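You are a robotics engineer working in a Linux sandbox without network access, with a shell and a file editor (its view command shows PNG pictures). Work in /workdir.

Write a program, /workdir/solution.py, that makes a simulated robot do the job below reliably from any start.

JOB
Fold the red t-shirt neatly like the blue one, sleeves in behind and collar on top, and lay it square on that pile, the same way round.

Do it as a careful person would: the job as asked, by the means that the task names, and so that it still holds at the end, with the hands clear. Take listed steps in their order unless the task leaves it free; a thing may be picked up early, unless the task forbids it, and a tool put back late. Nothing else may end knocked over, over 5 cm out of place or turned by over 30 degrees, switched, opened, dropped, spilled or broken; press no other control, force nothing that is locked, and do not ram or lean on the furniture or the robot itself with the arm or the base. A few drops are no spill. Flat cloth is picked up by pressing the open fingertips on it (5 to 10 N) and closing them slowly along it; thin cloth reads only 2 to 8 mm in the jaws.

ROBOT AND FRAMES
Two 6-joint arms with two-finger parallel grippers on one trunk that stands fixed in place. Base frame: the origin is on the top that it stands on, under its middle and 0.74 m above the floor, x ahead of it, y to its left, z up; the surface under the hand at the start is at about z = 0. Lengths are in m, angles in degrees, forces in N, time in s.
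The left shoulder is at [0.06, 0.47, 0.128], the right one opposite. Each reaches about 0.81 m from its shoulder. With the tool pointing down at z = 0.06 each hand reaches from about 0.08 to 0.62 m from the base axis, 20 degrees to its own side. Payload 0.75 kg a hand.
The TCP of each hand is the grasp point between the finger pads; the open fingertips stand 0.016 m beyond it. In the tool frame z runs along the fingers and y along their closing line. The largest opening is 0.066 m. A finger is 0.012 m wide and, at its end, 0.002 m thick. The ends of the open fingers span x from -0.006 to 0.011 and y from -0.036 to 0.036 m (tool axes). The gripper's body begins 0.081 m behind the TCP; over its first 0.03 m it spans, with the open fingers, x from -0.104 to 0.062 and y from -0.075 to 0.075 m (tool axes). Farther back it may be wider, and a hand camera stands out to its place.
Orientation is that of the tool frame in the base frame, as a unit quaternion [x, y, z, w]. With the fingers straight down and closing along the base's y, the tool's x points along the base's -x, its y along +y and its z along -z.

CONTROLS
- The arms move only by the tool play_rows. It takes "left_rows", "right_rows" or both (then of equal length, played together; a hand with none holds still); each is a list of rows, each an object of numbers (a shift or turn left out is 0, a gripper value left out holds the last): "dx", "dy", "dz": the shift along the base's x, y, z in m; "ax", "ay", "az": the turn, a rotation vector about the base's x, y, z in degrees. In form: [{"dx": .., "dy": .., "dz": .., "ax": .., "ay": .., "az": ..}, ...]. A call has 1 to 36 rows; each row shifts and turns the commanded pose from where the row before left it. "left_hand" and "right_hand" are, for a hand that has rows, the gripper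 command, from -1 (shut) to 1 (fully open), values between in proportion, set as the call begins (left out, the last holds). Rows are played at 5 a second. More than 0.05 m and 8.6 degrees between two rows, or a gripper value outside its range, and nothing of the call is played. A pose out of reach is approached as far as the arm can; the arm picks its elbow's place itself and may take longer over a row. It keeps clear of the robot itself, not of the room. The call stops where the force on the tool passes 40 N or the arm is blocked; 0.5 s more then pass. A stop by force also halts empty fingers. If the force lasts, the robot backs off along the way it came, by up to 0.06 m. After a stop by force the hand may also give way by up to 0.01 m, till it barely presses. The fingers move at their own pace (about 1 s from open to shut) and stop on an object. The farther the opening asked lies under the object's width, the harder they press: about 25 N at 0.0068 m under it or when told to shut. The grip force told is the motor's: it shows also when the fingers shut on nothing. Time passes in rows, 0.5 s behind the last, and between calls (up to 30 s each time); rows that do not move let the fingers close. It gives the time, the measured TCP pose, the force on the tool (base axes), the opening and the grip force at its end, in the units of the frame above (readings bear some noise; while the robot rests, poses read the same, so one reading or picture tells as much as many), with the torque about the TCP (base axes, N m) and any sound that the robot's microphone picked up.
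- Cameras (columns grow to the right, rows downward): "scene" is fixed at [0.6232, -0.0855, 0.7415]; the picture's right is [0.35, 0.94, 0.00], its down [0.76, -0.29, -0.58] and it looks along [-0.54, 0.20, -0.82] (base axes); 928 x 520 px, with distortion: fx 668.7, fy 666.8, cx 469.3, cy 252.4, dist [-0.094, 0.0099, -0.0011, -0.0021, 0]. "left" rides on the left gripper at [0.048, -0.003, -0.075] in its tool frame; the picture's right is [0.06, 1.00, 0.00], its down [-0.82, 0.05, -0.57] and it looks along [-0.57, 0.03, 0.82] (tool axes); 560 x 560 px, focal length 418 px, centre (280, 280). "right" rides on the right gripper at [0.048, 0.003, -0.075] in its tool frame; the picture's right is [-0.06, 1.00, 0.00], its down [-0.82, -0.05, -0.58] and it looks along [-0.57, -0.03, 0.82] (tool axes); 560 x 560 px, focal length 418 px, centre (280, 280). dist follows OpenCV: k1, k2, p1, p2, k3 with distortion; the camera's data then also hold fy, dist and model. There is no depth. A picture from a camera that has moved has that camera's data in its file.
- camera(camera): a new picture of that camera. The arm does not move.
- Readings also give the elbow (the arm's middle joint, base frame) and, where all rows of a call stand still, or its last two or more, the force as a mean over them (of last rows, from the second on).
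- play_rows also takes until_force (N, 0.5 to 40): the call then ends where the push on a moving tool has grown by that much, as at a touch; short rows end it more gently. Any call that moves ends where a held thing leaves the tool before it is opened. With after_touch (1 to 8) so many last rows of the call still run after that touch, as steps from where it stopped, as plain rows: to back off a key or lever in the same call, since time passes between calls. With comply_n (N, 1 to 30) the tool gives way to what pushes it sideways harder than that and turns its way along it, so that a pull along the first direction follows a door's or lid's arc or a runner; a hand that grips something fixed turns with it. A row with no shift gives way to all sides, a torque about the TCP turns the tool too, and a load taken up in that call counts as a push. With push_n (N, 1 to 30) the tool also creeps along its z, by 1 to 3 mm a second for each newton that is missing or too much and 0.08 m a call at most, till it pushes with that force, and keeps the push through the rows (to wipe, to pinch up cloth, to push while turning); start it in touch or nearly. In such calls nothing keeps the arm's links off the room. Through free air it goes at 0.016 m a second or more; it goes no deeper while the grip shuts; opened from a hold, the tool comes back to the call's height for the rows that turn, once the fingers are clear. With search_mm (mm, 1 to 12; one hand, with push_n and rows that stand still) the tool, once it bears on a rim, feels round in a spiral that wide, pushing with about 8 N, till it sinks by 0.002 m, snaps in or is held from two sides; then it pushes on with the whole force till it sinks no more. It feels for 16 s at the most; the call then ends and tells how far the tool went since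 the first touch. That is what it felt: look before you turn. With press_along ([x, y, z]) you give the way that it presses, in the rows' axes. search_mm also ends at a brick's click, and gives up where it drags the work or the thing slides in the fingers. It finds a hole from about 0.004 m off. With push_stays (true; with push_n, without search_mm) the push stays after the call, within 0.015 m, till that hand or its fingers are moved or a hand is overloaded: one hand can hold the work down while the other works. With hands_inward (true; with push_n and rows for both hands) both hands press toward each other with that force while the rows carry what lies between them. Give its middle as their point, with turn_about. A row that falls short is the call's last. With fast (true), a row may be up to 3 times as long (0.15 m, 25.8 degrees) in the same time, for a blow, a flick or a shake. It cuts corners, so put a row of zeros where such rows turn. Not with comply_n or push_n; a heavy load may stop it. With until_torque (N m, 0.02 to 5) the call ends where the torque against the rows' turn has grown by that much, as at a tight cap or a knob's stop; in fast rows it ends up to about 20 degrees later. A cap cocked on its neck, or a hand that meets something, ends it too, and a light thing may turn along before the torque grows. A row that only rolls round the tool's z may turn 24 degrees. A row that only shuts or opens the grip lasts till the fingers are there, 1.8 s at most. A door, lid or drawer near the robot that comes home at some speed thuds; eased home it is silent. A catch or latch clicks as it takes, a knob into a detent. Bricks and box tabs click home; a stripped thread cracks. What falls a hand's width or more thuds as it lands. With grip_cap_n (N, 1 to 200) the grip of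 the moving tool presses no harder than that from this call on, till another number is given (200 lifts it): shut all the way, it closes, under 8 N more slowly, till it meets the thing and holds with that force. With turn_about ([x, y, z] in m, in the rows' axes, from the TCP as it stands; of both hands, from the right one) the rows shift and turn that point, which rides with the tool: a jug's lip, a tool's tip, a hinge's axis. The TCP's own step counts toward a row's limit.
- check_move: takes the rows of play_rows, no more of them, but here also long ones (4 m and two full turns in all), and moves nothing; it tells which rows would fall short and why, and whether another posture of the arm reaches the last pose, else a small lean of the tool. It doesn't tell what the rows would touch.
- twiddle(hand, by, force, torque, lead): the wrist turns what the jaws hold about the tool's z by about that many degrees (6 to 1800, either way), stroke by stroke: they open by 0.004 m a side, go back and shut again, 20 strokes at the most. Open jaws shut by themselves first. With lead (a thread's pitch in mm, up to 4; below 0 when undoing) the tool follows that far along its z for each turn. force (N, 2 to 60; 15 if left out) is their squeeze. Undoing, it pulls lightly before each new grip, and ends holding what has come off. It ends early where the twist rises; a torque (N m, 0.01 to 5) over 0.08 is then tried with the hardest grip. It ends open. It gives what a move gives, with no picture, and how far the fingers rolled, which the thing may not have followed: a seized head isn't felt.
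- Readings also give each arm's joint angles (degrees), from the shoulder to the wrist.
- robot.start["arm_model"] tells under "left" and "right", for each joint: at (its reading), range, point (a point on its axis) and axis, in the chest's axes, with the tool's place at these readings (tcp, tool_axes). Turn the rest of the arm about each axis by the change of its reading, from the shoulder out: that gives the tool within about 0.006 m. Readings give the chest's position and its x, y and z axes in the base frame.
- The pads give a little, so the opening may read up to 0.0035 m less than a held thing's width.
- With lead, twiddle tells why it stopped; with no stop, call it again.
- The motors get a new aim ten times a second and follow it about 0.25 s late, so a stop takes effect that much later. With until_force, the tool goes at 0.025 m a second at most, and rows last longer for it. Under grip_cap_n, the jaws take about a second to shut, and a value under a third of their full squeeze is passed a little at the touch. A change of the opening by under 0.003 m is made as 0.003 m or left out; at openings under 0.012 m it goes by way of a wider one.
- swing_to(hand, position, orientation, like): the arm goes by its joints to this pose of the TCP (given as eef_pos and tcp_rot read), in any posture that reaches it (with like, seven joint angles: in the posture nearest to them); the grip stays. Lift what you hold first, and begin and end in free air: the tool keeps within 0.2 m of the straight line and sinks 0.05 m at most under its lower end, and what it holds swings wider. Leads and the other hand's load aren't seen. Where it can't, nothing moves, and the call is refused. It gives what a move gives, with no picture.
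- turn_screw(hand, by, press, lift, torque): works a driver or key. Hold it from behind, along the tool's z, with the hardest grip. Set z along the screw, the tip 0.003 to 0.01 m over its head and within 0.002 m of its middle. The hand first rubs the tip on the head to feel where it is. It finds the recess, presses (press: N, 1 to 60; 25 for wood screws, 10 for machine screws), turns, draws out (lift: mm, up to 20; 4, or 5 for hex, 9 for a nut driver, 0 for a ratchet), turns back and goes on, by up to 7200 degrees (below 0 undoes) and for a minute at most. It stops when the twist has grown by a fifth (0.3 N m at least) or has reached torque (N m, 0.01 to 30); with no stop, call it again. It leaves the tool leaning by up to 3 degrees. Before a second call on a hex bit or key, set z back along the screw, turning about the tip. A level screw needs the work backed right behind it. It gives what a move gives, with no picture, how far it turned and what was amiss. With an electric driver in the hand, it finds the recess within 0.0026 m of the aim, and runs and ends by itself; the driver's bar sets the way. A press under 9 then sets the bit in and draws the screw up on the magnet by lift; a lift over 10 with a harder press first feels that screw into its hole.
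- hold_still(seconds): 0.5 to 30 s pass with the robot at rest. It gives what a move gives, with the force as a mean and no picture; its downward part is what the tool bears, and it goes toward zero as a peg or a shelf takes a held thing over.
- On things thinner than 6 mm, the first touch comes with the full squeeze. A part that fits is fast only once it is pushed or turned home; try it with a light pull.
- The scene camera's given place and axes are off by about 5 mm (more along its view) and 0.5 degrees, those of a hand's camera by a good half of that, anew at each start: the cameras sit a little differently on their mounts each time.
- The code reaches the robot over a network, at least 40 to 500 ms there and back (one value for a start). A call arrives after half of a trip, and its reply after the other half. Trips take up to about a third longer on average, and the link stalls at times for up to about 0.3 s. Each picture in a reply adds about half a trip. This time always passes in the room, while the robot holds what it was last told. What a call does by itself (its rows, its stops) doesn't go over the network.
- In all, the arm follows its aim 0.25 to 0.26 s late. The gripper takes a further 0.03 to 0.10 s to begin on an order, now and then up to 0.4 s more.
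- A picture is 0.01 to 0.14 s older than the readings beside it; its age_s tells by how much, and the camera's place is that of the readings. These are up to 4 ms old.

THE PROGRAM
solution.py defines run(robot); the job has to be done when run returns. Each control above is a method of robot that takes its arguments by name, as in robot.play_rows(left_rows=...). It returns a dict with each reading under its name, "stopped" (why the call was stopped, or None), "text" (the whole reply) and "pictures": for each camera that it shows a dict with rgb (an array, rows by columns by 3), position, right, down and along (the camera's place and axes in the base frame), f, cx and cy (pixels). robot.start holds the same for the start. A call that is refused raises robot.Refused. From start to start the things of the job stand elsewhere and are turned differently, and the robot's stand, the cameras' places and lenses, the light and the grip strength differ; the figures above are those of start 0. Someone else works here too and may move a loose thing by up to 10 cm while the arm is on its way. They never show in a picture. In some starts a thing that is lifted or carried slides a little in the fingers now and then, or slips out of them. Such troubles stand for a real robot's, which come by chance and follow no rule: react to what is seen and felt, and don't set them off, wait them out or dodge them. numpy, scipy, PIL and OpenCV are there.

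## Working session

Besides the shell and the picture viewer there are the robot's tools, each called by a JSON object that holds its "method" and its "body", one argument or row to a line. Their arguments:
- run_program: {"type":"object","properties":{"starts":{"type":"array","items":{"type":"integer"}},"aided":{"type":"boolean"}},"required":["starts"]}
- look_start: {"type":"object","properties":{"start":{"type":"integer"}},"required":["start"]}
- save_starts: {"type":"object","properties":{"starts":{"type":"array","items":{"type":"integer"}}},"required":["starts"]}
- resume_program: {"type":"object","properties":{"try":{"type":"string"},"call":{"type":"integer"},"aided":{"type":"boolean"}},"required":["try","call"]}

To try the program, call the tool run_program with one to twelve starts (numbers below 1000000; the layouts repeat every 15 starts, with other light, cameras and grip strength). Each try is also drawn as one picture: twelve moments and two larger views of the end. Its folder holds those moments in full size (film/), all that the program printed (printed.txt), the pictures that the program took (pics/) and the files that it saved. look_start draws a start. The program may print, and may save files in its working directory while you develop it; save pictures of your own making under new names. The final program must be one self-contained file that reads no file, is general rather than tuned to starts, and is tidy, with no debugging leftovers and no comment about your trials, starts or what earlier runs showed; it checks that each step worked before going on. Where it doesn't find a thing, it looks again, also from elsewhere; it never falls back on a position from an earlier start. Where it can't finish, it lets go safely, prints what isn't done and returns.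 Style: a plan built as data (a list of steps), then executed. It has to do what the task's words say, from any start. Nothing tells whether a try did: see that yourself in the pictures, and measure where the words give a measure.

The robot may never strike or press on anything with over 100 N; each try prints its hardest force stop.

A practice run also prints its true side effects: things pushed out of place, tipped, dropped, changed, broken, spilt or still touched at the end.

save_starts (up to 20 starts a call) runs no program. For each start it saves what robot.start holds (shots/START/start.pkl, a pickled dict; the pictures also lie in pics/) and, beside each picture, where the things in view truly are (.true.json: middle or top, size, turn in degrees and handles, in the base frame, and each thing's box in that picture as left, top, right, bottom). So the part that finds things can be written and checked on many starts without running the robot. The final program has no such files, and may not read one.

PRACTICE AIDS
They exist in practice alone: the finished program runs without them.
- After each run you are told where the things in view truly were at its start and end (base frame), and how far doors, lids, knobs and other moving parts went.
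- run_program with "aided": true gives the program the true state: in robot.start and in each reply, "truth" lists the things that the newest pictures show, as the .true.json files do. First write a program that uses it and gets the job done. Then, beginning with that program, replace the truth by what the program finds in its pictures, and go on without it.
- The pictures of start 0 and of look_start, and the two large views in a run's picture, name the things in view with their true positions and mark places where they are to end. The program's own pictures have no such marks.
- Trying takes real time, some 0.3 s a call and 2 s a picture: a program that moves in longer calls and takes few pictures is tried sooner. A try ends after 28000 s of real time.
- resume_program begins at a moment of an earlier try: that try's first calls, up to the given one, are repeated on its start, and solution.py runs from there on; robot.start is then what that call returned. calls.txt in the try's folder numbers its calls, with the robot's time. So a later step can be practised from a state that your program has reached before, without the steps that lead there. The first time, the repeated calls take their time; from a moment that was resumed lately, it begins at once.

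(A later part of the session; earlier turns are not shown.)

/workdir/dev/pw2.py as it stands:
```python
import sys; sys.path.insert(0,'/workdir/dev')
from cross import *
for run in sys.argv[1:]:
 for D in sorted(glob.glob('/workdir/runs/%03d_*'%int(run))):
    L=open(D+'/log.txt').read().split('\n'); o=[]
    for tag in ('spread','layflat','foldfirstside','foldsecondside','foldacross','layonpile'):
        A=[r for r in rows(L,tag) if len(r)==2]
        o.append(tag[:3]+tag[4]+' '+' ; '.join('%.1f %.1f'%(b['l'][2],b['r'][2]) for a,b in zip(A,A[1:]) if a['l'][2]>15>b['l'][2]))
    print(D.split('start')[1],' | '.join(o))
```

{"method": "run_program", "body": {
  "starts": [15,16,18,19,20,21,23,24,26,27,28,29],
  "aided": true
}}

```text
start 15: the program ran to its end; ended at 168 s after 95 calls; force stops 0; side effects: none; picture: runs/022_start15/film.png
truly, at the start (base frame, m): red merino t-shirt middle [0.375, 0.013, 0.023], its own corners (two of the hem, then the upper outer ends) [[0.284, 0.019, 0.002], [0.335, -0.057, 0.015], [0.403, -0.087, 0.011], [0.37, 0.12, 0.001]], the middle of its top edge [0.468, -0.05, 0.015], 24% lying open; folded blue t-shirt middle [0.385, -0.384, 0.03], turned -89.0 degrees; folded yellow t-shirt middle [0.391, -0.378, 0.01], turned -91.0 degrees; bare cloth beam middle [0.225, 0.408, 0.016], turned -90.0 degrees; black reed middle [0.527, 0.408, 0.047], turned -90.0 degrees
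truly, at the end (base frame, m): red merino t-shirt middle [0.422, 0.0, 0.012], its own corners (two of the hem, then the upper outer ends) [[0.488, 0.023, 0.006], [0.488, -0.025, 0.009], [0.452, 0.031, 0.009], [0.468, -0.037, 0.015]], the middle of its top edge [0.523, -0.004, 0.005], 27% lying open; black reed middle [0.527, 0.408, 0.047], turned -90.0 degrees; green heddle shaft middle [0.492, 0.408, 0.047], turned -90.0 degrees; folded yellow t-shirt middle [0.391, -0.378, 0.01], turned -91.0 degrees; red heddle shaft middle [0.457, 0.408, 0.047], turned -90.0 degrees; folded blue t-shirt middle [0.385, -0.384, 0.03], turned -89.0 degrees; blue heddle shaft middle [0.422, 0.408, 0.047], turned -90.0 degrees
enough

start 16: the program ran to its end; ended at 185 s after 105 calls; force stops 0; side effects: knit tee is still touched; picture: runs/022_start16/film.png
truly, at the start (base frame, m): red merino t-shirt middle [0.355, -0.129, 0.023], its own corners (two of the hem, then the upper outer ends) [[0.27, -0.161, 0.002], [0.347, -0.209, 0.015], [0.422, -0.209, 0.011], [0.306, -0.033, 0.001]], the middle of its top edge [0.466, -0.148, 0.015], 24% lying open; folded blue t-shirt middle [0.335, -0.534, 0.03], turned -89.0 degrees; folded yellow t-shirt middle [0.341, -0.528, 0.01], turned -91.0 degrees; yellow heddle shaft middle [0.302, 0.258, 0.047], turned -90.0 degrees; white raddle middle [0.337, 0.258, 0.047], turned -90.0 degrees; blue heddle shaft middle [0.372, 0.258, 0.047], turned -90.0 degrees; purple warp beam middle [0.239, 0.258, 0.016], turned -90.0 degrees; red heddle shaft middle [0.407, 0.258, 0.047], turned -90.0 degrees; bare cloth beam middle [0.175, 0.258, 0.016], turned -90.0 degrees; green heddle shaft middle [0.442, 0.258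, 0.047], turned -90.0 degrees; black reed middle [0.477, 0.258, 0.047], turned -90.0 degrees
truly, at the end (base frame, m): red merino t-shirt middle [0.3, -0.032, 0.007], its own corners (two of the hem, then the upper outer ends) [[0.491, -0.003, 0.007], [0.496, -0.056, 0.018], [0.222, -0.007, 0.023], [0.191, -0.072, 0.009]], the middle of its top edge [0.137, -0.048, 0.002], 50% lying open; bare cloth beam middle [0.175, 0.258, 0.016], turned -90.0 degrees; purple warp beam middle [0.239, 0.258, 0.016], turned -90.0 degrees; yellow heddle shaft middle [0.302, 0.258, 0.047], turned -90.0 degrees; white raddle middle [0.337, 0.258, 0.047], turned -90.0 degrees; blue heddle shaft middle [0.372, 0.258, 0.047], turned -90.0 degrees; red heddle shaft middle [0.407, 0.258, 0.047], turned -90.0 degrees; green heddle shaft middle [0.442, 0.258, 0.047], turned -90.0 degrees; black reed middle [0.477, 0.258, 0.047], turned -90.0 degrees
enough

start 18: the program ran to its end; ended at 174 s after 95 calls; force stops 0; side effects: knit tee is still touched; picture: runs/022_start18/film.png
truly, at the start (base frame, m): red merino t-shirt middle [0.357, -0.229, 0.023], its own corners (two of the hem, then the upper outer ends) [[0.269, -0.251, 0.002], [0.341, -0.308, 0.015], [0.415, -0.315, 0.011], [0.319, -0.128, 0.001]], the middle of its top edge [0.465, -0.259, 0.015], 24% lying open; folded blue t-shirt middle [0.385, -0.584, 0.03], turned -89.0 degrees; folded yellow t-shirt middle [0.391, -0.579, 0.01], turned -91.0 degrees; white raddle middle [0.388, 0.208, 0.047], turned -90.0 degrees; blue heddle shaft middle [0.423, 0.208, 0.047], turned -90.0 degrees; yellow heddle shaft middle [0.353, 0.208, 0.047], turned -90.0 degrees; red heddle shaft middle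 [0.458, 0.208, 0.047], turned -90.0 degrees; green heddle shaft middle [0.493, 0.208, 0.047], turned -90.0 degrees; black reed middle [0.528, 0.208, 0.047], turned -90.0 degrees; purple warp beam middle [0.289, 0.208, 0.016], turned -90.0 degrees; bare cloth beam middle [0.225, 0.208, 0.016], turned -90.0 degrees; purple spool middle [0.24, -0.765, 0.011], turned -90.0 degrees
truly, at the end (base frame, m): red merino t-shirt middle [0.414, -0.081, 0.016], its own corners (two of the hem, then the upper outer ends) [[0.478, -0.045, 0.005], [0.492, -0.105, 0.013], [0.394, -0.098, 0.01], [0.459, -0.069, 0.01]], the middle of its top edge [0.471, -0.093, 0.027], 25% lying open; green heddle shaft middle [0.493, 0.208, 0.047], turned -90.0 degrees; red heddle shaft middle [0.458, 0.208, 0.047], turned -90.0 degrees; black reed middle [0.528, 0.208, 0.047], turned -90.0 degrees; blue heddle shaft middle [0.423, 0.208, 0.047], turned -90.0 degrees; white raddle middle [0.388, 0.208, 0.047], turned -90.0 degrees; yellow heddle shaft middle [0.353, 0.208, 0.047], turned -90.0 degrees; purple warp beam middle [0.289, 0.208, 0.016], turned -90.0 degrees; bare cloth beam middle [0.225, 0.208, 0.016], turned -90.0 degrees
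enough

start 19: the program ran to its end; ended at 193 s after 94 calls; force stops 0; side effects: knit tee is still touched; picture: runs/022_start19/film.png
truly, at the start (base frame, m): red merino t-shirt middle [0.413, -0.039, 0.023], its own corners (two of the hem, then the upper outer ends) [[0.322, -0.027, 0.002], [0.368, -0.106, 0.015], [0.435, -0.141, 0.011], [0.414, 0.069, 0.001]], the middle of its top edge [0.502, -0.107, 0.015], 24% lying open; folded blue t-shirt middle [0.385, -0.434, 0.03], turned -89.0 degrees; blue heddle shaft middle [0.422, 0.358, 0.047], turned -90.0 degrees; folded yellow t-shirt middle [0.391, -0.428, 0.01], turned -91.0 degrees; black reed middle [0.527, 0.358, 0.047], turned -90.0 degrees
truly, at the end (base frame, m): red merino t-shirt middle [0.339, 0.001, 0.037], its own corners (two of the hem, then the upper outer ends) [[0.488, 0.044, 0.017], [0.493, -0.017, 0.013], [0.317, 0.025, 0.074], [0.3, -0.035, 0.088]], the middle of its top edge [0.277, -0.007, 0.123], 34% lying open; purple warp beam middle [0.289, 0.358, 0.016], turned -90.0 degrees; bare cloth beam middle [0.225, 0.358, 0.016], turned -90.0 degrees; black reed middle [0.527, 0.358, 0.047], turned -90.0 degrees; folded blue t-shirt middle [0.385, -0.434, 0.03], turned -89.0 degrees; folded yellow t-shirt middle [0.391, -0.428, 0.01], turned -91.0 degrees
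enough

start 20: the program ran to its end; ended at 189 s after 98 calls; force stops 0; side effects: knit tee is still touched; picture: runs/022_start20/film.png
truly, at the start (base frame, m): red merino t-shirt middle [0.342, -0.239, 0.023], its own corners (two of the hem, then the upper outer ends) [[0.253, -0.26, 0.002], [0.324, -0.318, 0.015], [0.398, -0.327, 0.011], [0.306, -0.138, 0.001]], the middle of its top edge [0.45, -0.272, 0.015], 24% lying open; white raddle middle [0.387, 0.208, 0.047], turned -90.0 degrees; blue heddle shaft middle [0.422, 0.208, 0.047], turned -90.0 degrees; yellow heddle shaft middle [0.352, 0.208, 0.047], turned -90.0 degrees; red heddle shaft middle [0.457, 0.208, 0.047], turned -90.0 degrees; green heddle shaft middle [0.492, 0.208, 0.047], turned -90.0 degrees; folded blue t-shirt middle [0.385, -0.584, 0.03], turned -89.0 degrees; black reed middle [0.527, 0.208, 0.047], turned -90.0 degrees; purple warp beam middle [0.289, 0.208, 0.016], turned -90.0 degrees; folded yellow t-shirt middle [0.391, -0.578, 0.01], turned -91.0 degrees; bare cloth beam middle [0.225, 0.208, 0.016], turned -90.0 degrees; purple spool middle [0.24, -0.765, 0.011], turned -90.0 degrees
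truly, at the end (base frame, m): red merino t-shirt middle [0.412, -0.084, 0.013], its own corners (two of the hem, then the upper outer ends) [[0.476, -0.073, 0.006], [0.478, -0.1, 0.008], [0.436, -0.065, 0.017], [0.46, -0.12, 0.015]], the middle of its top edge [0.473, -0.086, 0.031], 24% lying open; green heddle shaft middle [0.492, 0.208, 0.047], turned -90.0 degrees; red heddle shaft middle [0.457, 0.208, 0.047], turned -90.0 degrees; black reed middle [0.527, 0.208, 0.047], turned -90.0 degrees; blue heddle shaft middle [0.422, 0.208, 0.047], turned -90.0 degrees; white raddle middle [0.387, 0.208, 0.047], turned -90.0 degrees; yellow heddle shaft middle [0.352, 0.208, 0.047], turned -90.0 degrees; purple warp beam middle [0.289, 0.208, 0.016], turned -90.0 degrees; bare cloth beam middle [0.225, 0.208, 0.016], turned -90.0 degrees; folded yellow t-shirt middle [0.391, -0.578, 0.01], turned -91.0 degrees
enough

start 21: the program ran to its end; ended at 191 s after 106 calls; force stops 0; side effects: knit tee is still touched; picture: runs/022_start21/film.png
truly, at the start (base frame, m): red merino t-shirt middle [0.381, 0.16, 0.023], its own corners (two of the hem, then the upper outer ends) [[0.296, 0.126, 0.002], [0.375, 0.079, 0.015], [0.45, 0.082, 0.011], [0.33, 0.254, 0.001]], the middle of its top edge [0.492, 0.144, 0.015], 24% lying open; folded blue t-shirt middle [0.385, -0.284, 0.03], turned -89.0 degrees; yellow heddle shaft middle [0.352, 0.508, 0.047], turned -90.0 degrees; white raddle middle [0.387, 0.508, 0.047], turned -90.0 degrees; blue heddle shaft middle [0.422, 0.508, 0.047], turned -90.0 degrees; folded yellow t-shirt middle [0.391, -0.278, 0.01], turned -91.0 degrees; red heddle shaft middle [0.457, 0.508, 0.047], turned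 -90.0 degrees; purple warp beam middle [0.289, 0.508, 0.016], turned -90.0 degrees; green heddle shaft middle [0.492, 0.508, 0.047], turned -90.0 degrees; black reed middle [0.527, 0.508, 0.047], turned -90.0 degrees
truly, at the end (base frame, m): red merino t-shirt middle [0.522, -0.026, 0.012], its own corners (two of the hem, then the upper outer ends) [[0.591, -0.002, 0.009], [0.588, -0.058, 0.01], [0.558, 0.009, 0.016], [0.535, -0.017, 0.004]], the middle of its top edge [0.617, -0.017, 0.002], 26% lying open; folded yellow t-shirt middle [0.391, -0.278, 0.01], turned -91.0 degrees; folded blue t-shirt middle [0.385, -0.284, 0.03], turned -89.0 degrees
enough

start 23: the program ran to its end; ended at 208 s after 89 calls; force stops 0; side effects: knit tee is still touched; picture: runs/022_start23/film.png
truly, at the start (base frame, m): red merino t-shirt middle [0.427, -0.202, 0.023], its own corners (two of the hem, then the upper outer ends) [[0.337, -0.213, 0.002], [0.401, -0.278, 0.015], [0.474, -0.295, 0.011], [0.402, -0.097, 0.001]], the middle of its top edge [0.531, -0.245, 0.015], 24% lying open; folded blue t-shirt middle [0.385, -0.534, 0.03], turned -89.0 degrees; folded yellow t-shirt middle [0.391, -0.528, 0.01], turned -91.0 degrees; white raddle middle [0.387, 0.258, 0.047], turned -90.0 degrees; blue heddle shaft middle [0.422, 0.258, 0.047], turned -90.0 degrees; yellow heddle shaft middle [0.352, 0.258, 0.047], turned -90.0 degrees; red heddle shaft middle [0.457, 0.258, 0.047], turned -90.0 degrees; green heddle shaft middle [0.492, 0.258, 0.047], turned -90.0 degrees; black reed middle [0.527, 0.258, 0.047], turned -90.0 degrees; purple warp beam middle [0.289, 0.258, 0.016], turned -90.0 degrees; bare cloth beam middle [0.225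, 0.258, 0.016], turned -90.0 degrees
truly, at the end (base frame, m): red merino t-shirt middle [0.309, -0.061, 0.008], its own corners (two of the hem, then the upper outer ends) [[0.287, 0.115, 0.011], [0.341, 0.131, 0.03], [0.306, -0.147, 0.022], [0.344, -0.152, 0.008]], the middle of its top edge [0.323, -0.237, 0.002], 53% lying open; yellow heddle shaft middle [0.352, 0.258, 0.047], turned -90.0 degrees; white raddle middle [0.387, 0.258, 0.047], turned -90.0 degrees; purple warp beam middle [0.289, 0.258, 0.016], turned -90.0 degrees; blue heddle shaft middle [0.422, 0.258, 0.047], turned -90.0 degrees; bare cloth beam middle [0.225, 0.258, 0.016], turned -90.0 degrees; red heddle shaft middle [0.457, 0.258, 0.047], turned -90.0 degrees; green heddle shaft middle [0.492, 0.258, 0.047], turned -90.0 degrees; black reed middle [0.527, 0.258, 0.047], turned -90.0 degrees; folded yellow t-shirt middle [0.391, -0.528, 0.01], turned -91.0 degrees; folded blue t-shirt middle [0.385, -0.534, 0.03], turned -89.0 degrees
enough

start 24: the program ran to its end; ended at 174 s after 95 calls; force stops 0; side effects: knit tee is still touched; picture: runs/022_start24/film.png
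truly, at the start (base frame, m): red merino t-shirt middle [0.337, -0.166, 0.023], its own corners (two of the hem, then the upper outer ends) [[0.26, -0.213, 0.002], [0.345, -0.246, 0.015], [0.418, -0.232, 0.011], [0.272, -0.081, 0.001]], the middle of its top edge [0.45, -0.164, 0.015], 24% lying open; folded blue t-shirt middle [0.335, -0.534, 0.03], turned -89.0 degrees; folded yellow t-shirt middle [0.341, -0.529, 0.01], turned -91.0 degrees; red heddle shaft middle [0.408, 0.258, 0.047], turned -90.0 degrees; blue heddle shaft middle [0.373, 0.258, 0.047], turned -90.0 degrees; green heddle shaft middle [0.443, 0.258, 0.047], turned -90.0 degrees; white raddle middle [0.338, 0.258, 0.047], turned -90.0 degrees; black reed middle [0.478, 0.258, 0.047], turned -90.0 degrees; yellow heddle shaft middle [0.303, 0.258, 0.047], turned -90.0 degrees; purple warp beam middle [0.239, 0.258, 0.016], turned -90.0 degrees; bare cloth beam middle [0.175, 0.258, 0.016], turned -90.0 degrees
truly, at the end (base frame, m): red merino t-shirt middle [0.419, -0.024, 0.014], its own corners (two of the hem, then the upper outer ends) [[0.489, 0.005, 0.007], [0.491, -0.046, 0.013], [0.415, -0.043, 0.009], [0.46, -0.075, 0.013]], the middle of its top edge [0.476, -0.025, 0.024], 24% lying open; black reed middle [0.478, 0.258, 0.047], turned -90.0 degrees; green heddle shaft middle [0.443, 0.258, 0.047], turned -90.0 degrees; red heddle shaft middle [0.408, 0.258, 0.047], turned -90.0 degrees; blue heddle shaft middle [0.373, 0.258, 0.047], turned -90.0 degrees; white raddle middle [0.338, 0.258, 0.047], turned -90.0 degrees; yellow heddle shaft middle [0.303, 0.258, 0.047], turned -90.0 degrees; purple warp beam middle [0.239, 0.258, 0.016], turned -90.0 degrees; bare cloth beam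 middle [0.175, 0.258, 0.016], turned -90.0 degrees
enough

start 26: the program ran to its end; ended at 175 s after 93 calls; force stops 0; side effects: knit tee is still touched; picture: runs/022_start26/film.png
truly, at the start (base frame, m): red merino t-shirt middle [0.356, 0.22, 0.023], its own corners (two of the hem, then the upper outer ends) [[0.265, 0.213, 0.002], [0.326, 0.145, 0.015], [0.398, 0.124, 0.011], [0.336, 0.325, 0.001]], the middle of its top edge [0.457, 0.171, 0.015], 24% lying open; mailer left lid wing middle [0.339, -0.536, 0.002], turned to 0.0 degrees (shut 90.0, open 0.0); blue spool middle [0.24, -0.44, 0.011], turned -90.0 degrees; mailer left back ear middle [0.252, -0.526, 0.002], turned to 0.0 degrees (shut 90.0, open 0.0); mailer lid flap middle [0.416, -0.64, 0.002], turned to 0.0 degrees (shut 90.0, open 0.0); mailer lid middle [0.337, -0.64, 0.002], turned to -0.0 degrees (shut 90.0, open 0.0); purple spool middle [0.24, -0.365, 0.011], turned -90.0 degrees; leaflet middle [0.589, -0.64, 0.133], turned -90.0 degrees; mailer back wall middle [0.253, -0.64, 0.002], turned to -0.0 degrees (shut 90.0, open 0.0); mailer left side middle [0.163, -0.526, 0.002], turned to 0.0 degrees (shut 90.0, open 0.0); folded blue t-shirt middle [0.385, -0.184, 0.03], turned -89.0 degrees; mailer right lid wing middle [0.339, -0.744, 0.002], turned to 0.0 degrees (shut 90.0, open 0.0); mailer middle [0.163, -0.64, 0.002], turned -90.0 degrees; folded yellow t-shirt middle [0.391, -0.179, 0.01], turned -91.0 degrees; yellow heddle shaft middle [0.353, 0.608, 0.047], turned -90.0 degrees; white raddle middle [0.388, 0.608, 0.047], turned -90.0 degrees
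truly, at the end (base frame, m): red merino t-shirt middle [0.403, 0.068, 0.013], its own corners (two of the hem, then the upper outer ends) [[0.479, 0.088, 0.01], [0.482, 0.044, 0.017], [0.426, 0.102, 0.019], [0.438, 0.053, 0.009]], the middle of its top edge [0.46, 0.068, 0.026], 23% lying open; folded yellow t-shirt middle [0.391, -0.179, 0.01], turned -91.0 degrees; folded blue t-shirt middle [0.385, -0.184, 0.03], turned -89.0 degrees; purple spool middle [0.24, -0.365, 0.011], turned -90.0 degrees
truly, parts that move: mailer left lid wing turns from 90 (shut) to 0 (open) degrees: 0 at the start, 0 to 0 on the way, 0 at the end; mailer left back ear turns from 90 (shut) to 0 (open) degrees: 0 at the start, 0 to 0 on the way, 0 at the end; mailer lid flap turns from 90 (shut) to 0 (open) degrees: 0 at the start, 0 to 0 on the way, 0 at the end; mailer lid turns from 90 (shut) to 0 (open) degrees: -0 at the start, -0 to -0 on the way, -0 at the end; mailer back wall turns from 90 (shut) to 0 (open) degrees: -0 at the start, -0 to -0 on the way, -0 at the end; mailer left side turns from 90 (shut) to 0 (open) degrees: 0 at the start, 0 to 0 on the way, 0 at the end; mailer right lid wing turns from 90 (shut) to 0 (open) degrees: 0 at the start, 0 to 0 on the way, 0 at the end
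enough

start 27: the program ran to its end; ended at 186 s after 101 calls; force stops 0; side effects: knit tee is still touched; picture: runs/022_start27/film.png
truly, at the start (base frame, m): red merino t-shirt middle [0.321, 0.032, 0.023], its own corners (two of the hem, then the upper outer ends) [[0.232, 0.015, 0.002], [0.3, -0.046, 0.015], [0.374, -0.058, 0.011], [0.29, 0.135, 0.001]], the middle of its top edge [0.427, -0.006, 0.015], 24% lying open; folded blue t-shirt middle [0.385, -0.384, 0.03], turned -89.0 degrees; folded yellow t-shirt middle [0.391, -0.379, 0.01], turned -91.0 degrees; white raddle middle [0.388, 0.408, 0.047], turned -90.0 degrees; blue heddle shaft middle [0.423, 0.408, 0.047], turned -90.0 degrees; green heddle shaft middle [0.493, 0.408, 0.047], turned -90.0 degrees; black reed middle [0.528, 0.408, 0.047], turned -90.0 degrees
truly, at the end (base frame, m): red merino t-shirt middle [0.295, 0.005, 0.007], its own corners (two of the hem, then the upper outer ends) [[0.485, 0.042, 0.01], [0.477, 0.029, 0.02], [0.2, 0.031, 0.025], [0.199, -0.053, 0.005]], the middle of its top edge [0.142, -0.018, 0.009], 47% lying open; bare cloth beam middle [0.225, 0.408, 0.016], turned -90.0 degrees; folded yellow t-shirt middle [0.391, -0.379, 0.01], turned -91.0 degrees; folded blue t-shirt middle [0.385, -0.384, 0.03], turned -89.0 degrees
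enough

start 28: the program ran to its end; ended at 187 s after 104 calls; force stops 0; side effects: knit tee is still touched; picture: runs/022_start28/film.png
truly, at the start (base frame, m): red merino t-shirt middle [0.369, -0.148, 0.023], its own corners (two of the hem, then the upper outer ends) [[0.28, -0.131, 0.002], [0.321, -0.213, 0.015], [0.385, -0.251, 0.011], [0.378, -0.041, 0.001]], the middle of its top edge [0.454, -0.222, 0.015], 24% lying open; yellow heddle shaft middle [0.352, 0.308, 0.047], turned -90.0 degrees; purple warp beam middle [0.289, 0.308, 0.016], turned -90.0 degrees; white raddle middle [0.387, 0.308, 0.047], turned -90.0 degrees; bare cloth beam middle [0.225, 0.308, 0.016], turned -90.0 degrees; blue heddle shaft middle [0.422, 0.308, 0.047], turned -90.0 degrees; red heddle shaft middle [0.457, 0.308, 0.047], turned -90.0 degrees; green heddle shaft middle [0.492, 0.308, 0.047], turned -90.0 degrees; folded blue t-shirt middle [0.385, -0.484, 0.03], turned -89.0 degrees; black reed middle [0.527, 0.308, 0.047], turned -90.0 degrees; folded yellow t-shirt middle [0.391, -0.478, 0.01], turned -91.0 degrees
truly, at the end (base frame, m): red merino t-shirt middle [0.432, 0.012, 0.012], its own corners (two of the hem, then the upper outer ends) [[0.491, 0.036, 0.006], [0.495, -0.005, 0.009], [0.447, 0.02, 0.009], [0.454, -0.007, 0.016]], the middle of its top edge [0.539, 0.004, 0.003], 29% lying open; blue heddle shaft middle [0.422, 0.308, 0.047], turned -90.0 degrees; white raddle middle [0.387, 0.308, 0.047], turned -90.0 degrees; black reed middle [0.527, 0.308, 0.047], turned -90.0 degrees; yellow heddle shaft middle [0.352, 0.308, 0.047], turned -90.0 degrees; purple warp beam middle [0.289, 0.308, 0.016], turned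 -90.0 degrees; bare cloth beam middle [0.225, 0.308, 0.016], turned -90.0 degrees
enough

start 29: the program ran to its end; ended at 180 s after 94 calls; force stops 0; side effects: knit tee is still touched; picture: runs/022_start29/film.png
truly, at the start (base frame, m): red merino t-shirt middle [0.296, -0.079, 0.023], its own corners (two of the hem, then the upper outer ends) [[0.207, -0.061, 0.002], [0.247, -0.143, 0.015], [0.312, -0.182, 0.011], [0.305, 0.028, 0.001]], the middle of its top edge [0.381, -0.153, 0.015], 24% lying open; yellow heddle shaft middle [0.352, 0.308, 0.047], turned -90.0 degrees; purple warp beam middle [0.289, 0.308, 0.016], turned -90.0 degrees; white raddle middle [0.387, 0.308, 0.047], turned -90.0 degrees; bare cloth beam middle [0.225, 0.308, 0.016], turned -90.0 degrees; blue heddle shaft middle [0.422, 0.308, 0.047], turned -90.0 degrees; red heddle shaft middle [0.457, 0.308, 0.047], turned -90.0 degrees; green heddle shaft middle [0.492, 0.308, 0.047], turned -90.0 degrees; folded blue t-shirt middle [0.385, -0.484, 0.03], turned -89.0 degrees; folded yellow t-shirt middle [0.391, -0.478, 0.01], turned -91.0 degrees; black reed middle [0.527, 0.308, 0.047], turned -90.0 degrees
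truly, at the end (base frame, m): red merino t-shirt middle [0.405, 0.001, 0.013], its own corners (two of the hem, then the upper outer ends) [[0.48, 0.043, 0.006], [0.469, -0.028, 0.009], [0.423, -0.038, 0.009], [0.45, -0.013, 0.023]], the middle of its top edge [0.455, -0.002, 0.03], 25% lying open; green heddle shaft middle [0.492, 0.308, 0.047], turned -90.0 degrees; red heddle shaft middle [0.457, 0.308, 0.047], turned -90.0 degrees; black reed middle [0.527, 0.308, 0.047], turned -90.0 degrees; blue heddle shaft middle [0.422, 0.308, 0.047], turned -90.0 degrees; white raddle middle [0.387, 0.308, 0.047], turned -90.0 degrees; folded yellow t-shirt middle [0.391, -0.478, 0.01], turned -91.0 degrees; folded blue t-shirt middle [0.385, -0.484, 0.03], turned -89.0 degrees
enough
```

```bash
cd /workdir; grep SETBACK runs/022*/log.txt; python3 dev/pw2.py 022; cat > dev/s1.sh <<'E'
for d in /workdir/runs/$1_*; do echo -n "${d#*start} "; head -1 $d/log.txt | sed -E "s/.*'wall': [0-9]+//; s/[':}]//g" | tr '\n' ' ';  grep -h "side1" $d/log.txt | tail -1 | sed 's/.*waist/waist/' | tr '\n' ' '; grep -h " neat" $d/log.txt | sed -E 's/.*\] (\w{5}).*\((.*)\) fill (.*)/\2 \3/; s/0\././g' | uniq | tr '\n' '|'; echo; done
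E
bash dev/s1.sh 022; cd dev;  python3 top.py 6 326 .22 22::layflat@-1,foldfirstside@-1,foldsecondside@-1
```

```text
runs/022_start23/log.txt:[915] layflat SETBACK the shirt lies askew 
15 spra 4.2 3.4 | layl 3.2 4.0 | folf 3.6 3.6 | fols 2.5 3.2 | fola 4.9 6.3 | layn 
16 spra 4.1 1.7 | layl 2.0 2.6 | folf 3.7 4.4 | fols 3.1 3.7 | fola 2.6 4.4 | layn 
18 spra 3.5 3.7 | layl 4.5 2.5 | folf 3.5 4.5 | fols 2.5 5.0 | fola 3.5 4.3 | layn 
19 spra 3.7 3.2 | layl 2.7 2.9 | folf 4.0 4.0 | fols 2.4 3.2 | fola 7.3 6.5 | layn 
20 spra 3.6 3.2 | layl 2.4 2.4 | folf 4.0 3.6 | fols 5.2 2.2 | fola 4.0 6.6 | layn 
21 spra 3.6 1.8 | layl 3.3 3.3 | folf 3.9 5.7 | fols 6.3 6.0 | fola 3.0 4.8 | layn 
23 spra 4.4 2.6 | layl 2.2 3.0 ; 3.7 4.1 | folf 4.4 4.1 | fols 3.0 7.8 | fola  | layn 
24 spra 3.0 2.1 | layl 2.9 3.2 | folf 3.8 4.4 | fols 3.0 6.1 | fola 7.6 5.5 | layn 
26 spra 4.2 2.9 | layl 3.3 3.1 | folf 3.7 4.2 | fols 2.9 3.1 | fola 2.9 6.6 | layn 
27 spra 5.0 3.3 | layl 2.3 3.0 | folf 5.0 4.0 | fols 4.0 3.0 | fola 2.6 5.0 | layn 
28 spra 4.0 3.2 | layl 2.9 3.1 | folf 3.8 3.8 | fols 2.4 3.2 | fola 4.0 3.4 | layn 
29 spra 3.7 4.3 | layl 3.1 3.1 | folf 4.3 3.7 | fols 2.8 4.3 | fola 6.5 4.7 | layn 
15 , wipe3 0.7 waist 0.087 neck 0.085 taper 0.028 .388 .169 .939|.393 .168 .934|
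16  waist 0.088 neck 0.091 taper -0.007 .388 .170 .921|.390 .168 .929|
18 , tilt0 0, wipe0 0, rel0 0.05 waist 0.090 neck 0.097 taper 0.004 .386 .173 .923|.392 .174 .906|
19 , low 0.11, wipe3 0.7 waist 0.093 neck 0.093 taper 0.013 .387 .178 .928|.395 .175 .916|
20 , low 0.11 waist 0.082 neck 0.085 taper 0.035 .383 .169 .925|.388 .168 .920|
21 , tilt0 0 waist 0.082 neck 0.081 taper -0.002 .386 .175 .923|.394 .174 .916|.197 .186 .842|.196 .186 .842|
23 , tilt0 0, end1 0.125, low 0.09, wipe3 0.7 waist 0.088 neck 0.091 taper -0.011 
24 , low 0.11, wipe3 0.7 waist 0.081 neck 0.082 taper 0.022 .385 .166 .936|.393 .165 .929|
26  waist 0.085 neck 0.085 taper 0.024 .390 .168 .923|.395 .169 .913|
27 , tilt0 0, knee 0.1 waist 0.089 neck 0.086 taper 0.017 .385 .169 .885|.384 .167 .895|
28 , tilt0 0, wipe0 0, rel0 0.05, low 0.11 waist 0.090 neck 0.095 taper -0.019 .388 .181 .904|.394 .177 .898|.203 .183 .911|
29 , end1 0.125, low 0.09 waist 0.084 neck 0.090 taper -0.026 .382 .178 .935|.390 .176 .932|
```

View /workdir/pics/m.png

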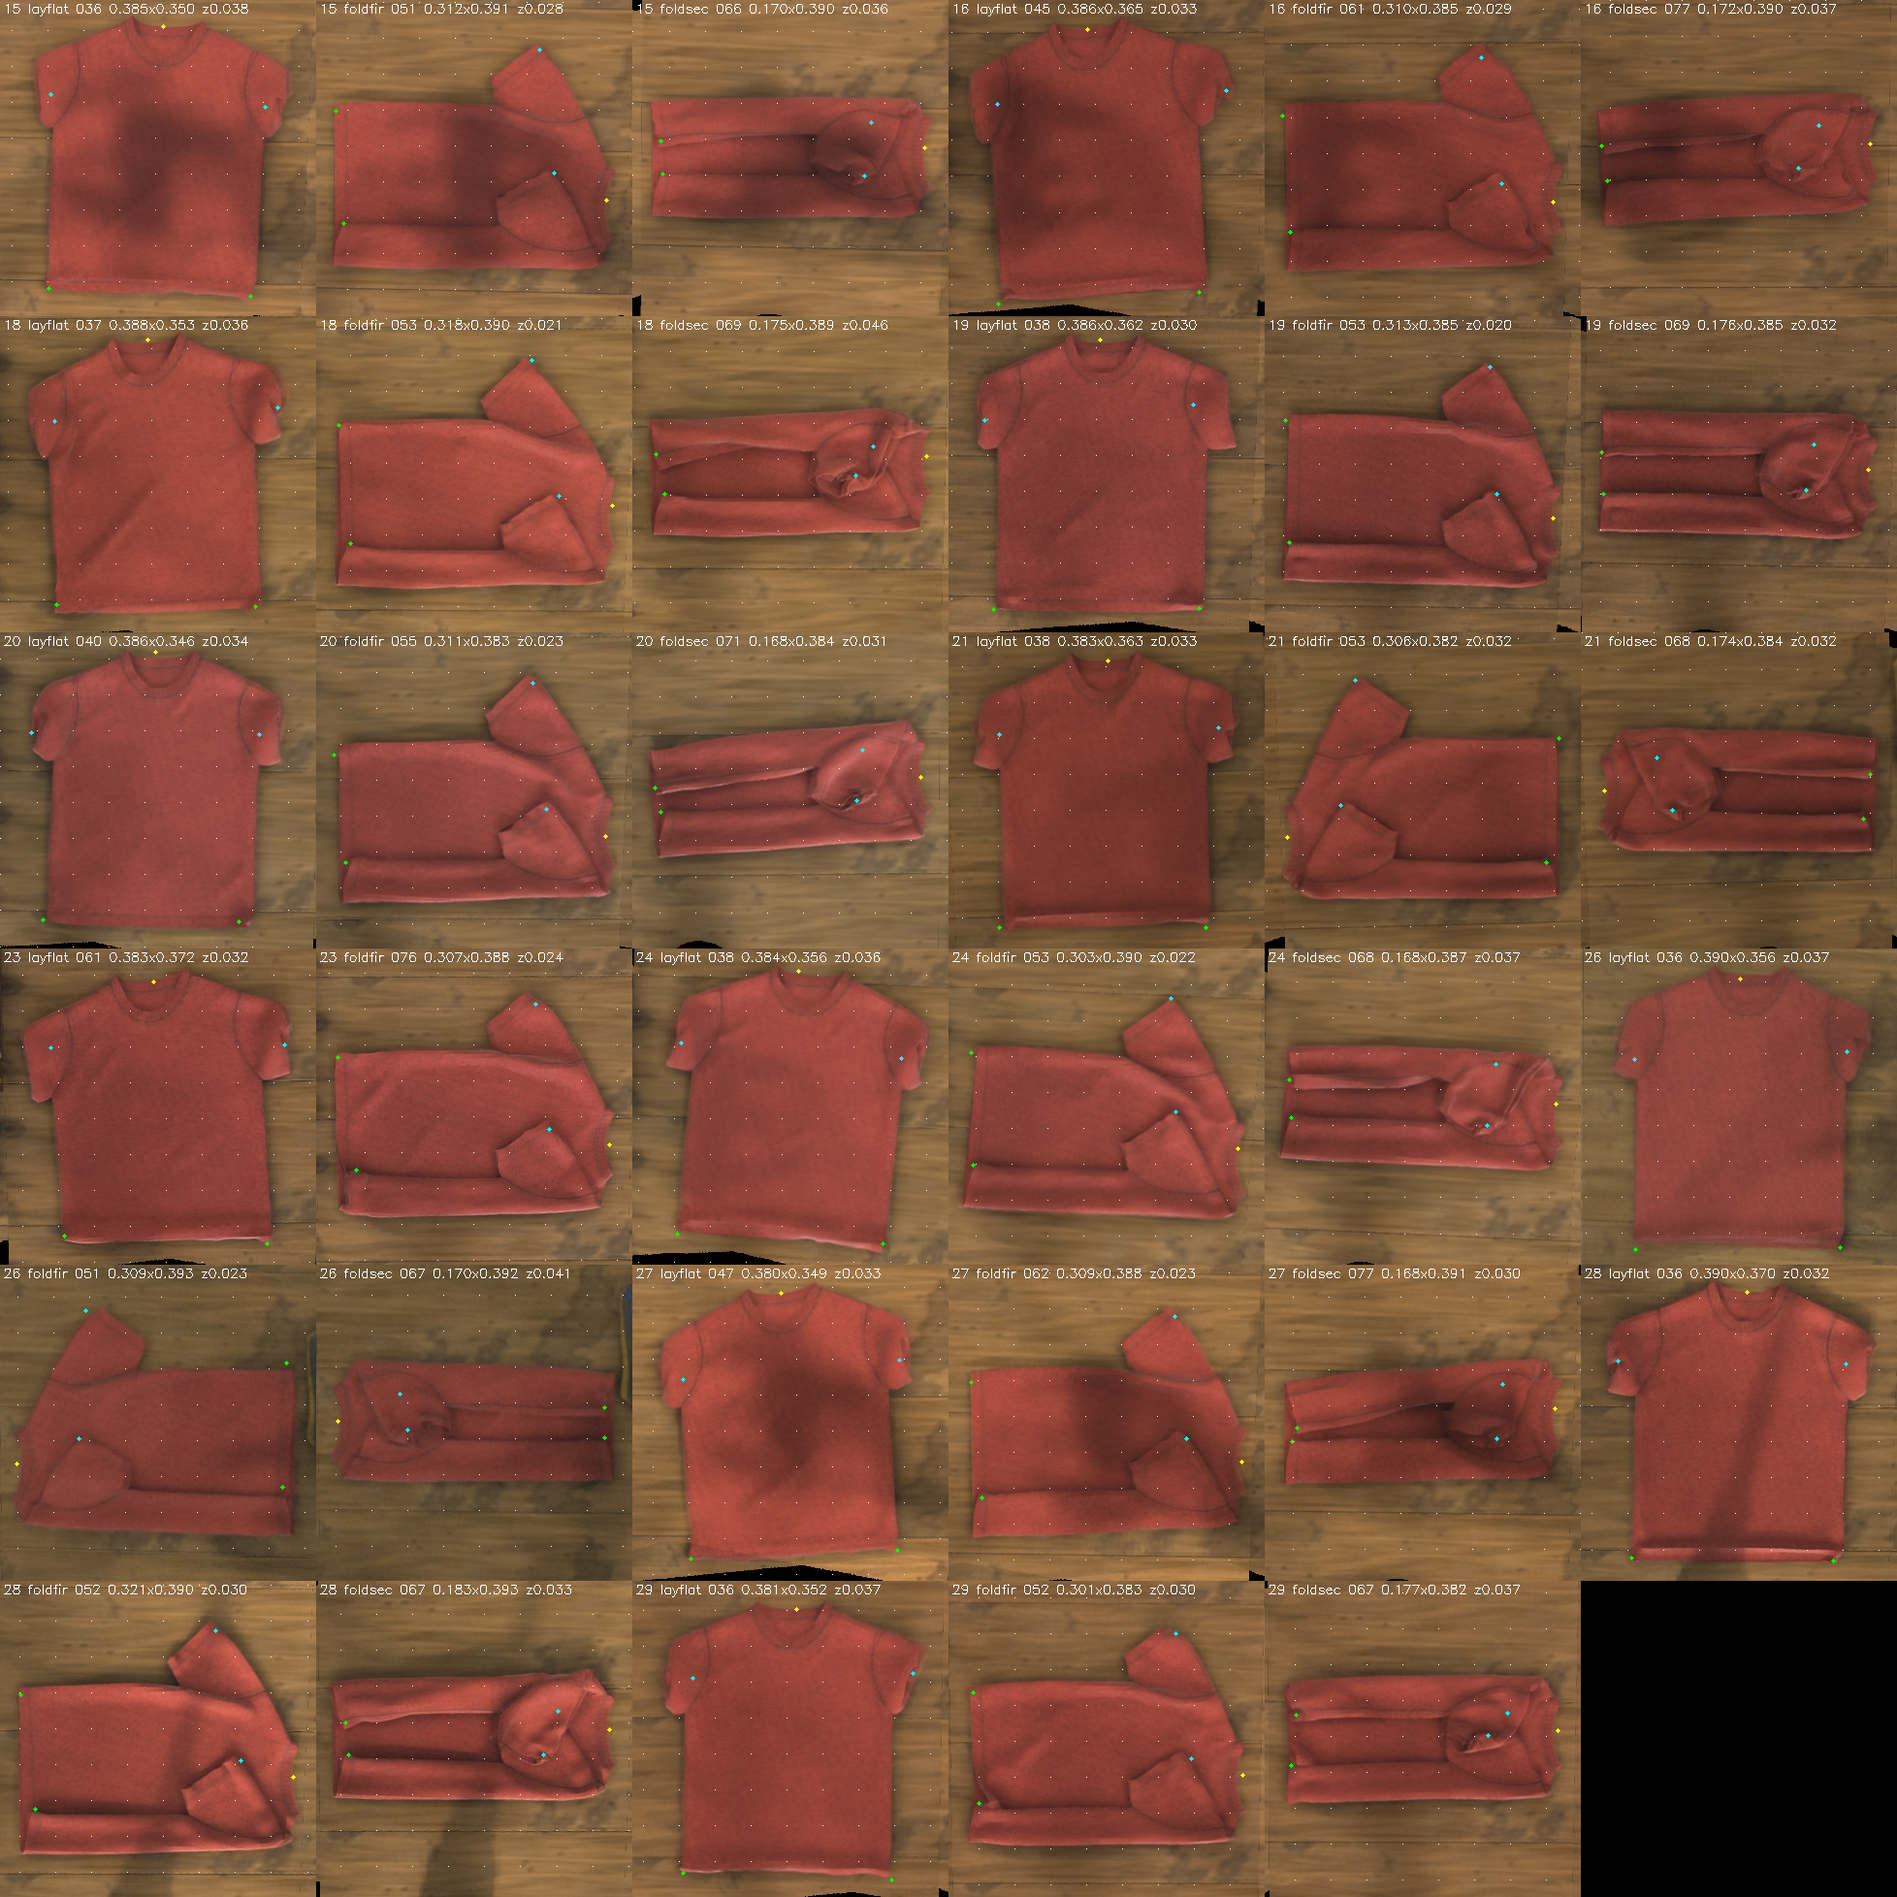

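```bash
cd /workdir/dev;  python3 top.py 5 380 .14 22:21,28:foldacross@-1,~right_foldacross@-1 22:15:=scene_end ; grep -E "foldacross" ../runs/022_start21/log.txt | grep '#' | cut -c1-200 | tail -8;  grep -E "foldacross" ../runs/022_start28/log.txt | grep '#' | cut -c1-200 | tail -7
```

```text
[1802] foldacross #90 t165 l [0.157 0.068 0.007] [-95   0 -28] e [0 0 0] F [0 1 8] w45.9 r [ 0.156 -0.057  0.004] [85  4 25] e [0 0 0] F [-2 -3  8] w45.9 
[1840] foldacross #91 t168 l [0.158 0.067 0.008] [-95   0 -28] e [ 1 -1  1] F [-1  2  8] w3.0 r [ 0.161 -0.057  0.005] [84  4 25] e [5 0 1] F [ 0 -1  7] w4.8 
[1887] foldacross #92 t170 l [0.286 0.065 0.119] [-94  -2 -27] e [-7  6 -9] F [-3  3  0] w2.7 r [ 0.278 -0.075  0.117] [84  0 25] e [-7 -5 -9] F [-3 -2  0] w4.8 
[1969] foldacross #93 t172 l [0.481 0.037 0.012] [-93 -18 -31] e [-1 -6  0] F [-8  5  3] w2.7 r [ 0.471 -0.078  0.016] [ 84 -25  27] e [-2  6 -1] F [-9 -5  2] w4.8 
[2006] foldacross #94 t174 l [0.483 0.036 0.006] [-93 -18 -32] e [ 2  0 -6] F [ 7 -5  4] w19.5 r [ 0.472 -0.079  0.014] [ 84 -25  27] e [ 1  0 -2] F [-10  -5   1] w19.5 
[2046] foldacross #95 t175 l [0.531 0.033 0.068] [-92  -7 -42] e [ -1   1 -17] F [ 3 -3 -1] w19.8 r [ 0.521 -0.085  0.075] [ 83 -14  37] e [  0  -3 -17] F [ 2  1 -2] w19.8 
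[2061] foldacross #96 t179 l [0.307 0.127 0.488] [ 79   5 -64] e [12 -2 18] F [ 0  1 -2] w66.0 r [ 0.306 -0.129  0.48 ] [-80   3  61] e [17  2 14] F [-1  0 -4] w66.0 
[2064] foldacross #98 truth {'corners': [[0.34, -0.094, 0.007], [0.515, -0.096, 0.017], [0.516, 0.059, 0.002], [0.354, 0.085, 0.016]], 'top_z': 0.04, 'own_corners': [[0.5, 0.004, 0.009], [0.488, -0.06
[1858] foldacross #91 t168 l [0.155 0.052 0.007] [-91   4 -29] e [ 4 -1  1] F [1 1 8] w4.0 r [ 0.162 -0.06   0.007] [90  2 29] e [2 1 0] F [0 0 9] w3.4 
[1918] foldacross #92 t170 l [0.281 0.068 0.122] [-90   2 -27] e [-10   4 -10] F [-3  1 -1] w4.0 r [ 0.284 -0.062  0.119] [91 -3 26] e [-10  -3 -12] F [-5 -2 -1] w3.1 
[2061] foldacross #93 t173 l [0.487 0.069 0.016] [-88 -20 -30] e [ 3 -5  2] F [-2  0  2] w3.8 r [ 0.488 -0.049  0.02 ] [ 90 -19  35] e [1 2 1] F [-8 -4  3] w3.1 
[2108] foldacross #94 t174 l [0.486 0.072 0.004] [-88 -20 -30] e [  0   2 -12] F [ 7 -4  1] w20.0 r [ 0.49  -0.048  0.013] [ 90 -19  35] e [ 2  1 -7] F [10  6  3] w20.3 
[2154] foldacross #95 t175 l [0.536 0.076 0.075] [-88  -8 -39] e [  0   1 -11] F [ 1  0 -3] w19.9 r [ 0.538 -0.049  0.075] [90 -8 45] e [ -2  -2 -18] F [ 0  0 -3] w20.2 
[2170] foldacross #96 t179 l [0.302 0.123 0.491] [ 77   7 -64] e [13 -3 13] F [2 0 0] w65.6 r [ 0.311 -0.127  0.498] [-79   4  65] e [15  6 20] F [ 0 -1 -3] w65.9 
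[2173] foldacross #98 truth {'corners': [[0.348, 0.095, 0.019], [0.347, -0.072, 0.02], [0.52, -0.074, 0.022], [0.526, 0.094, 0.009]], 'top_z': 0.041, 'own_corners': [[0.491, 0.036, 0.006], [0.495, -0.
```

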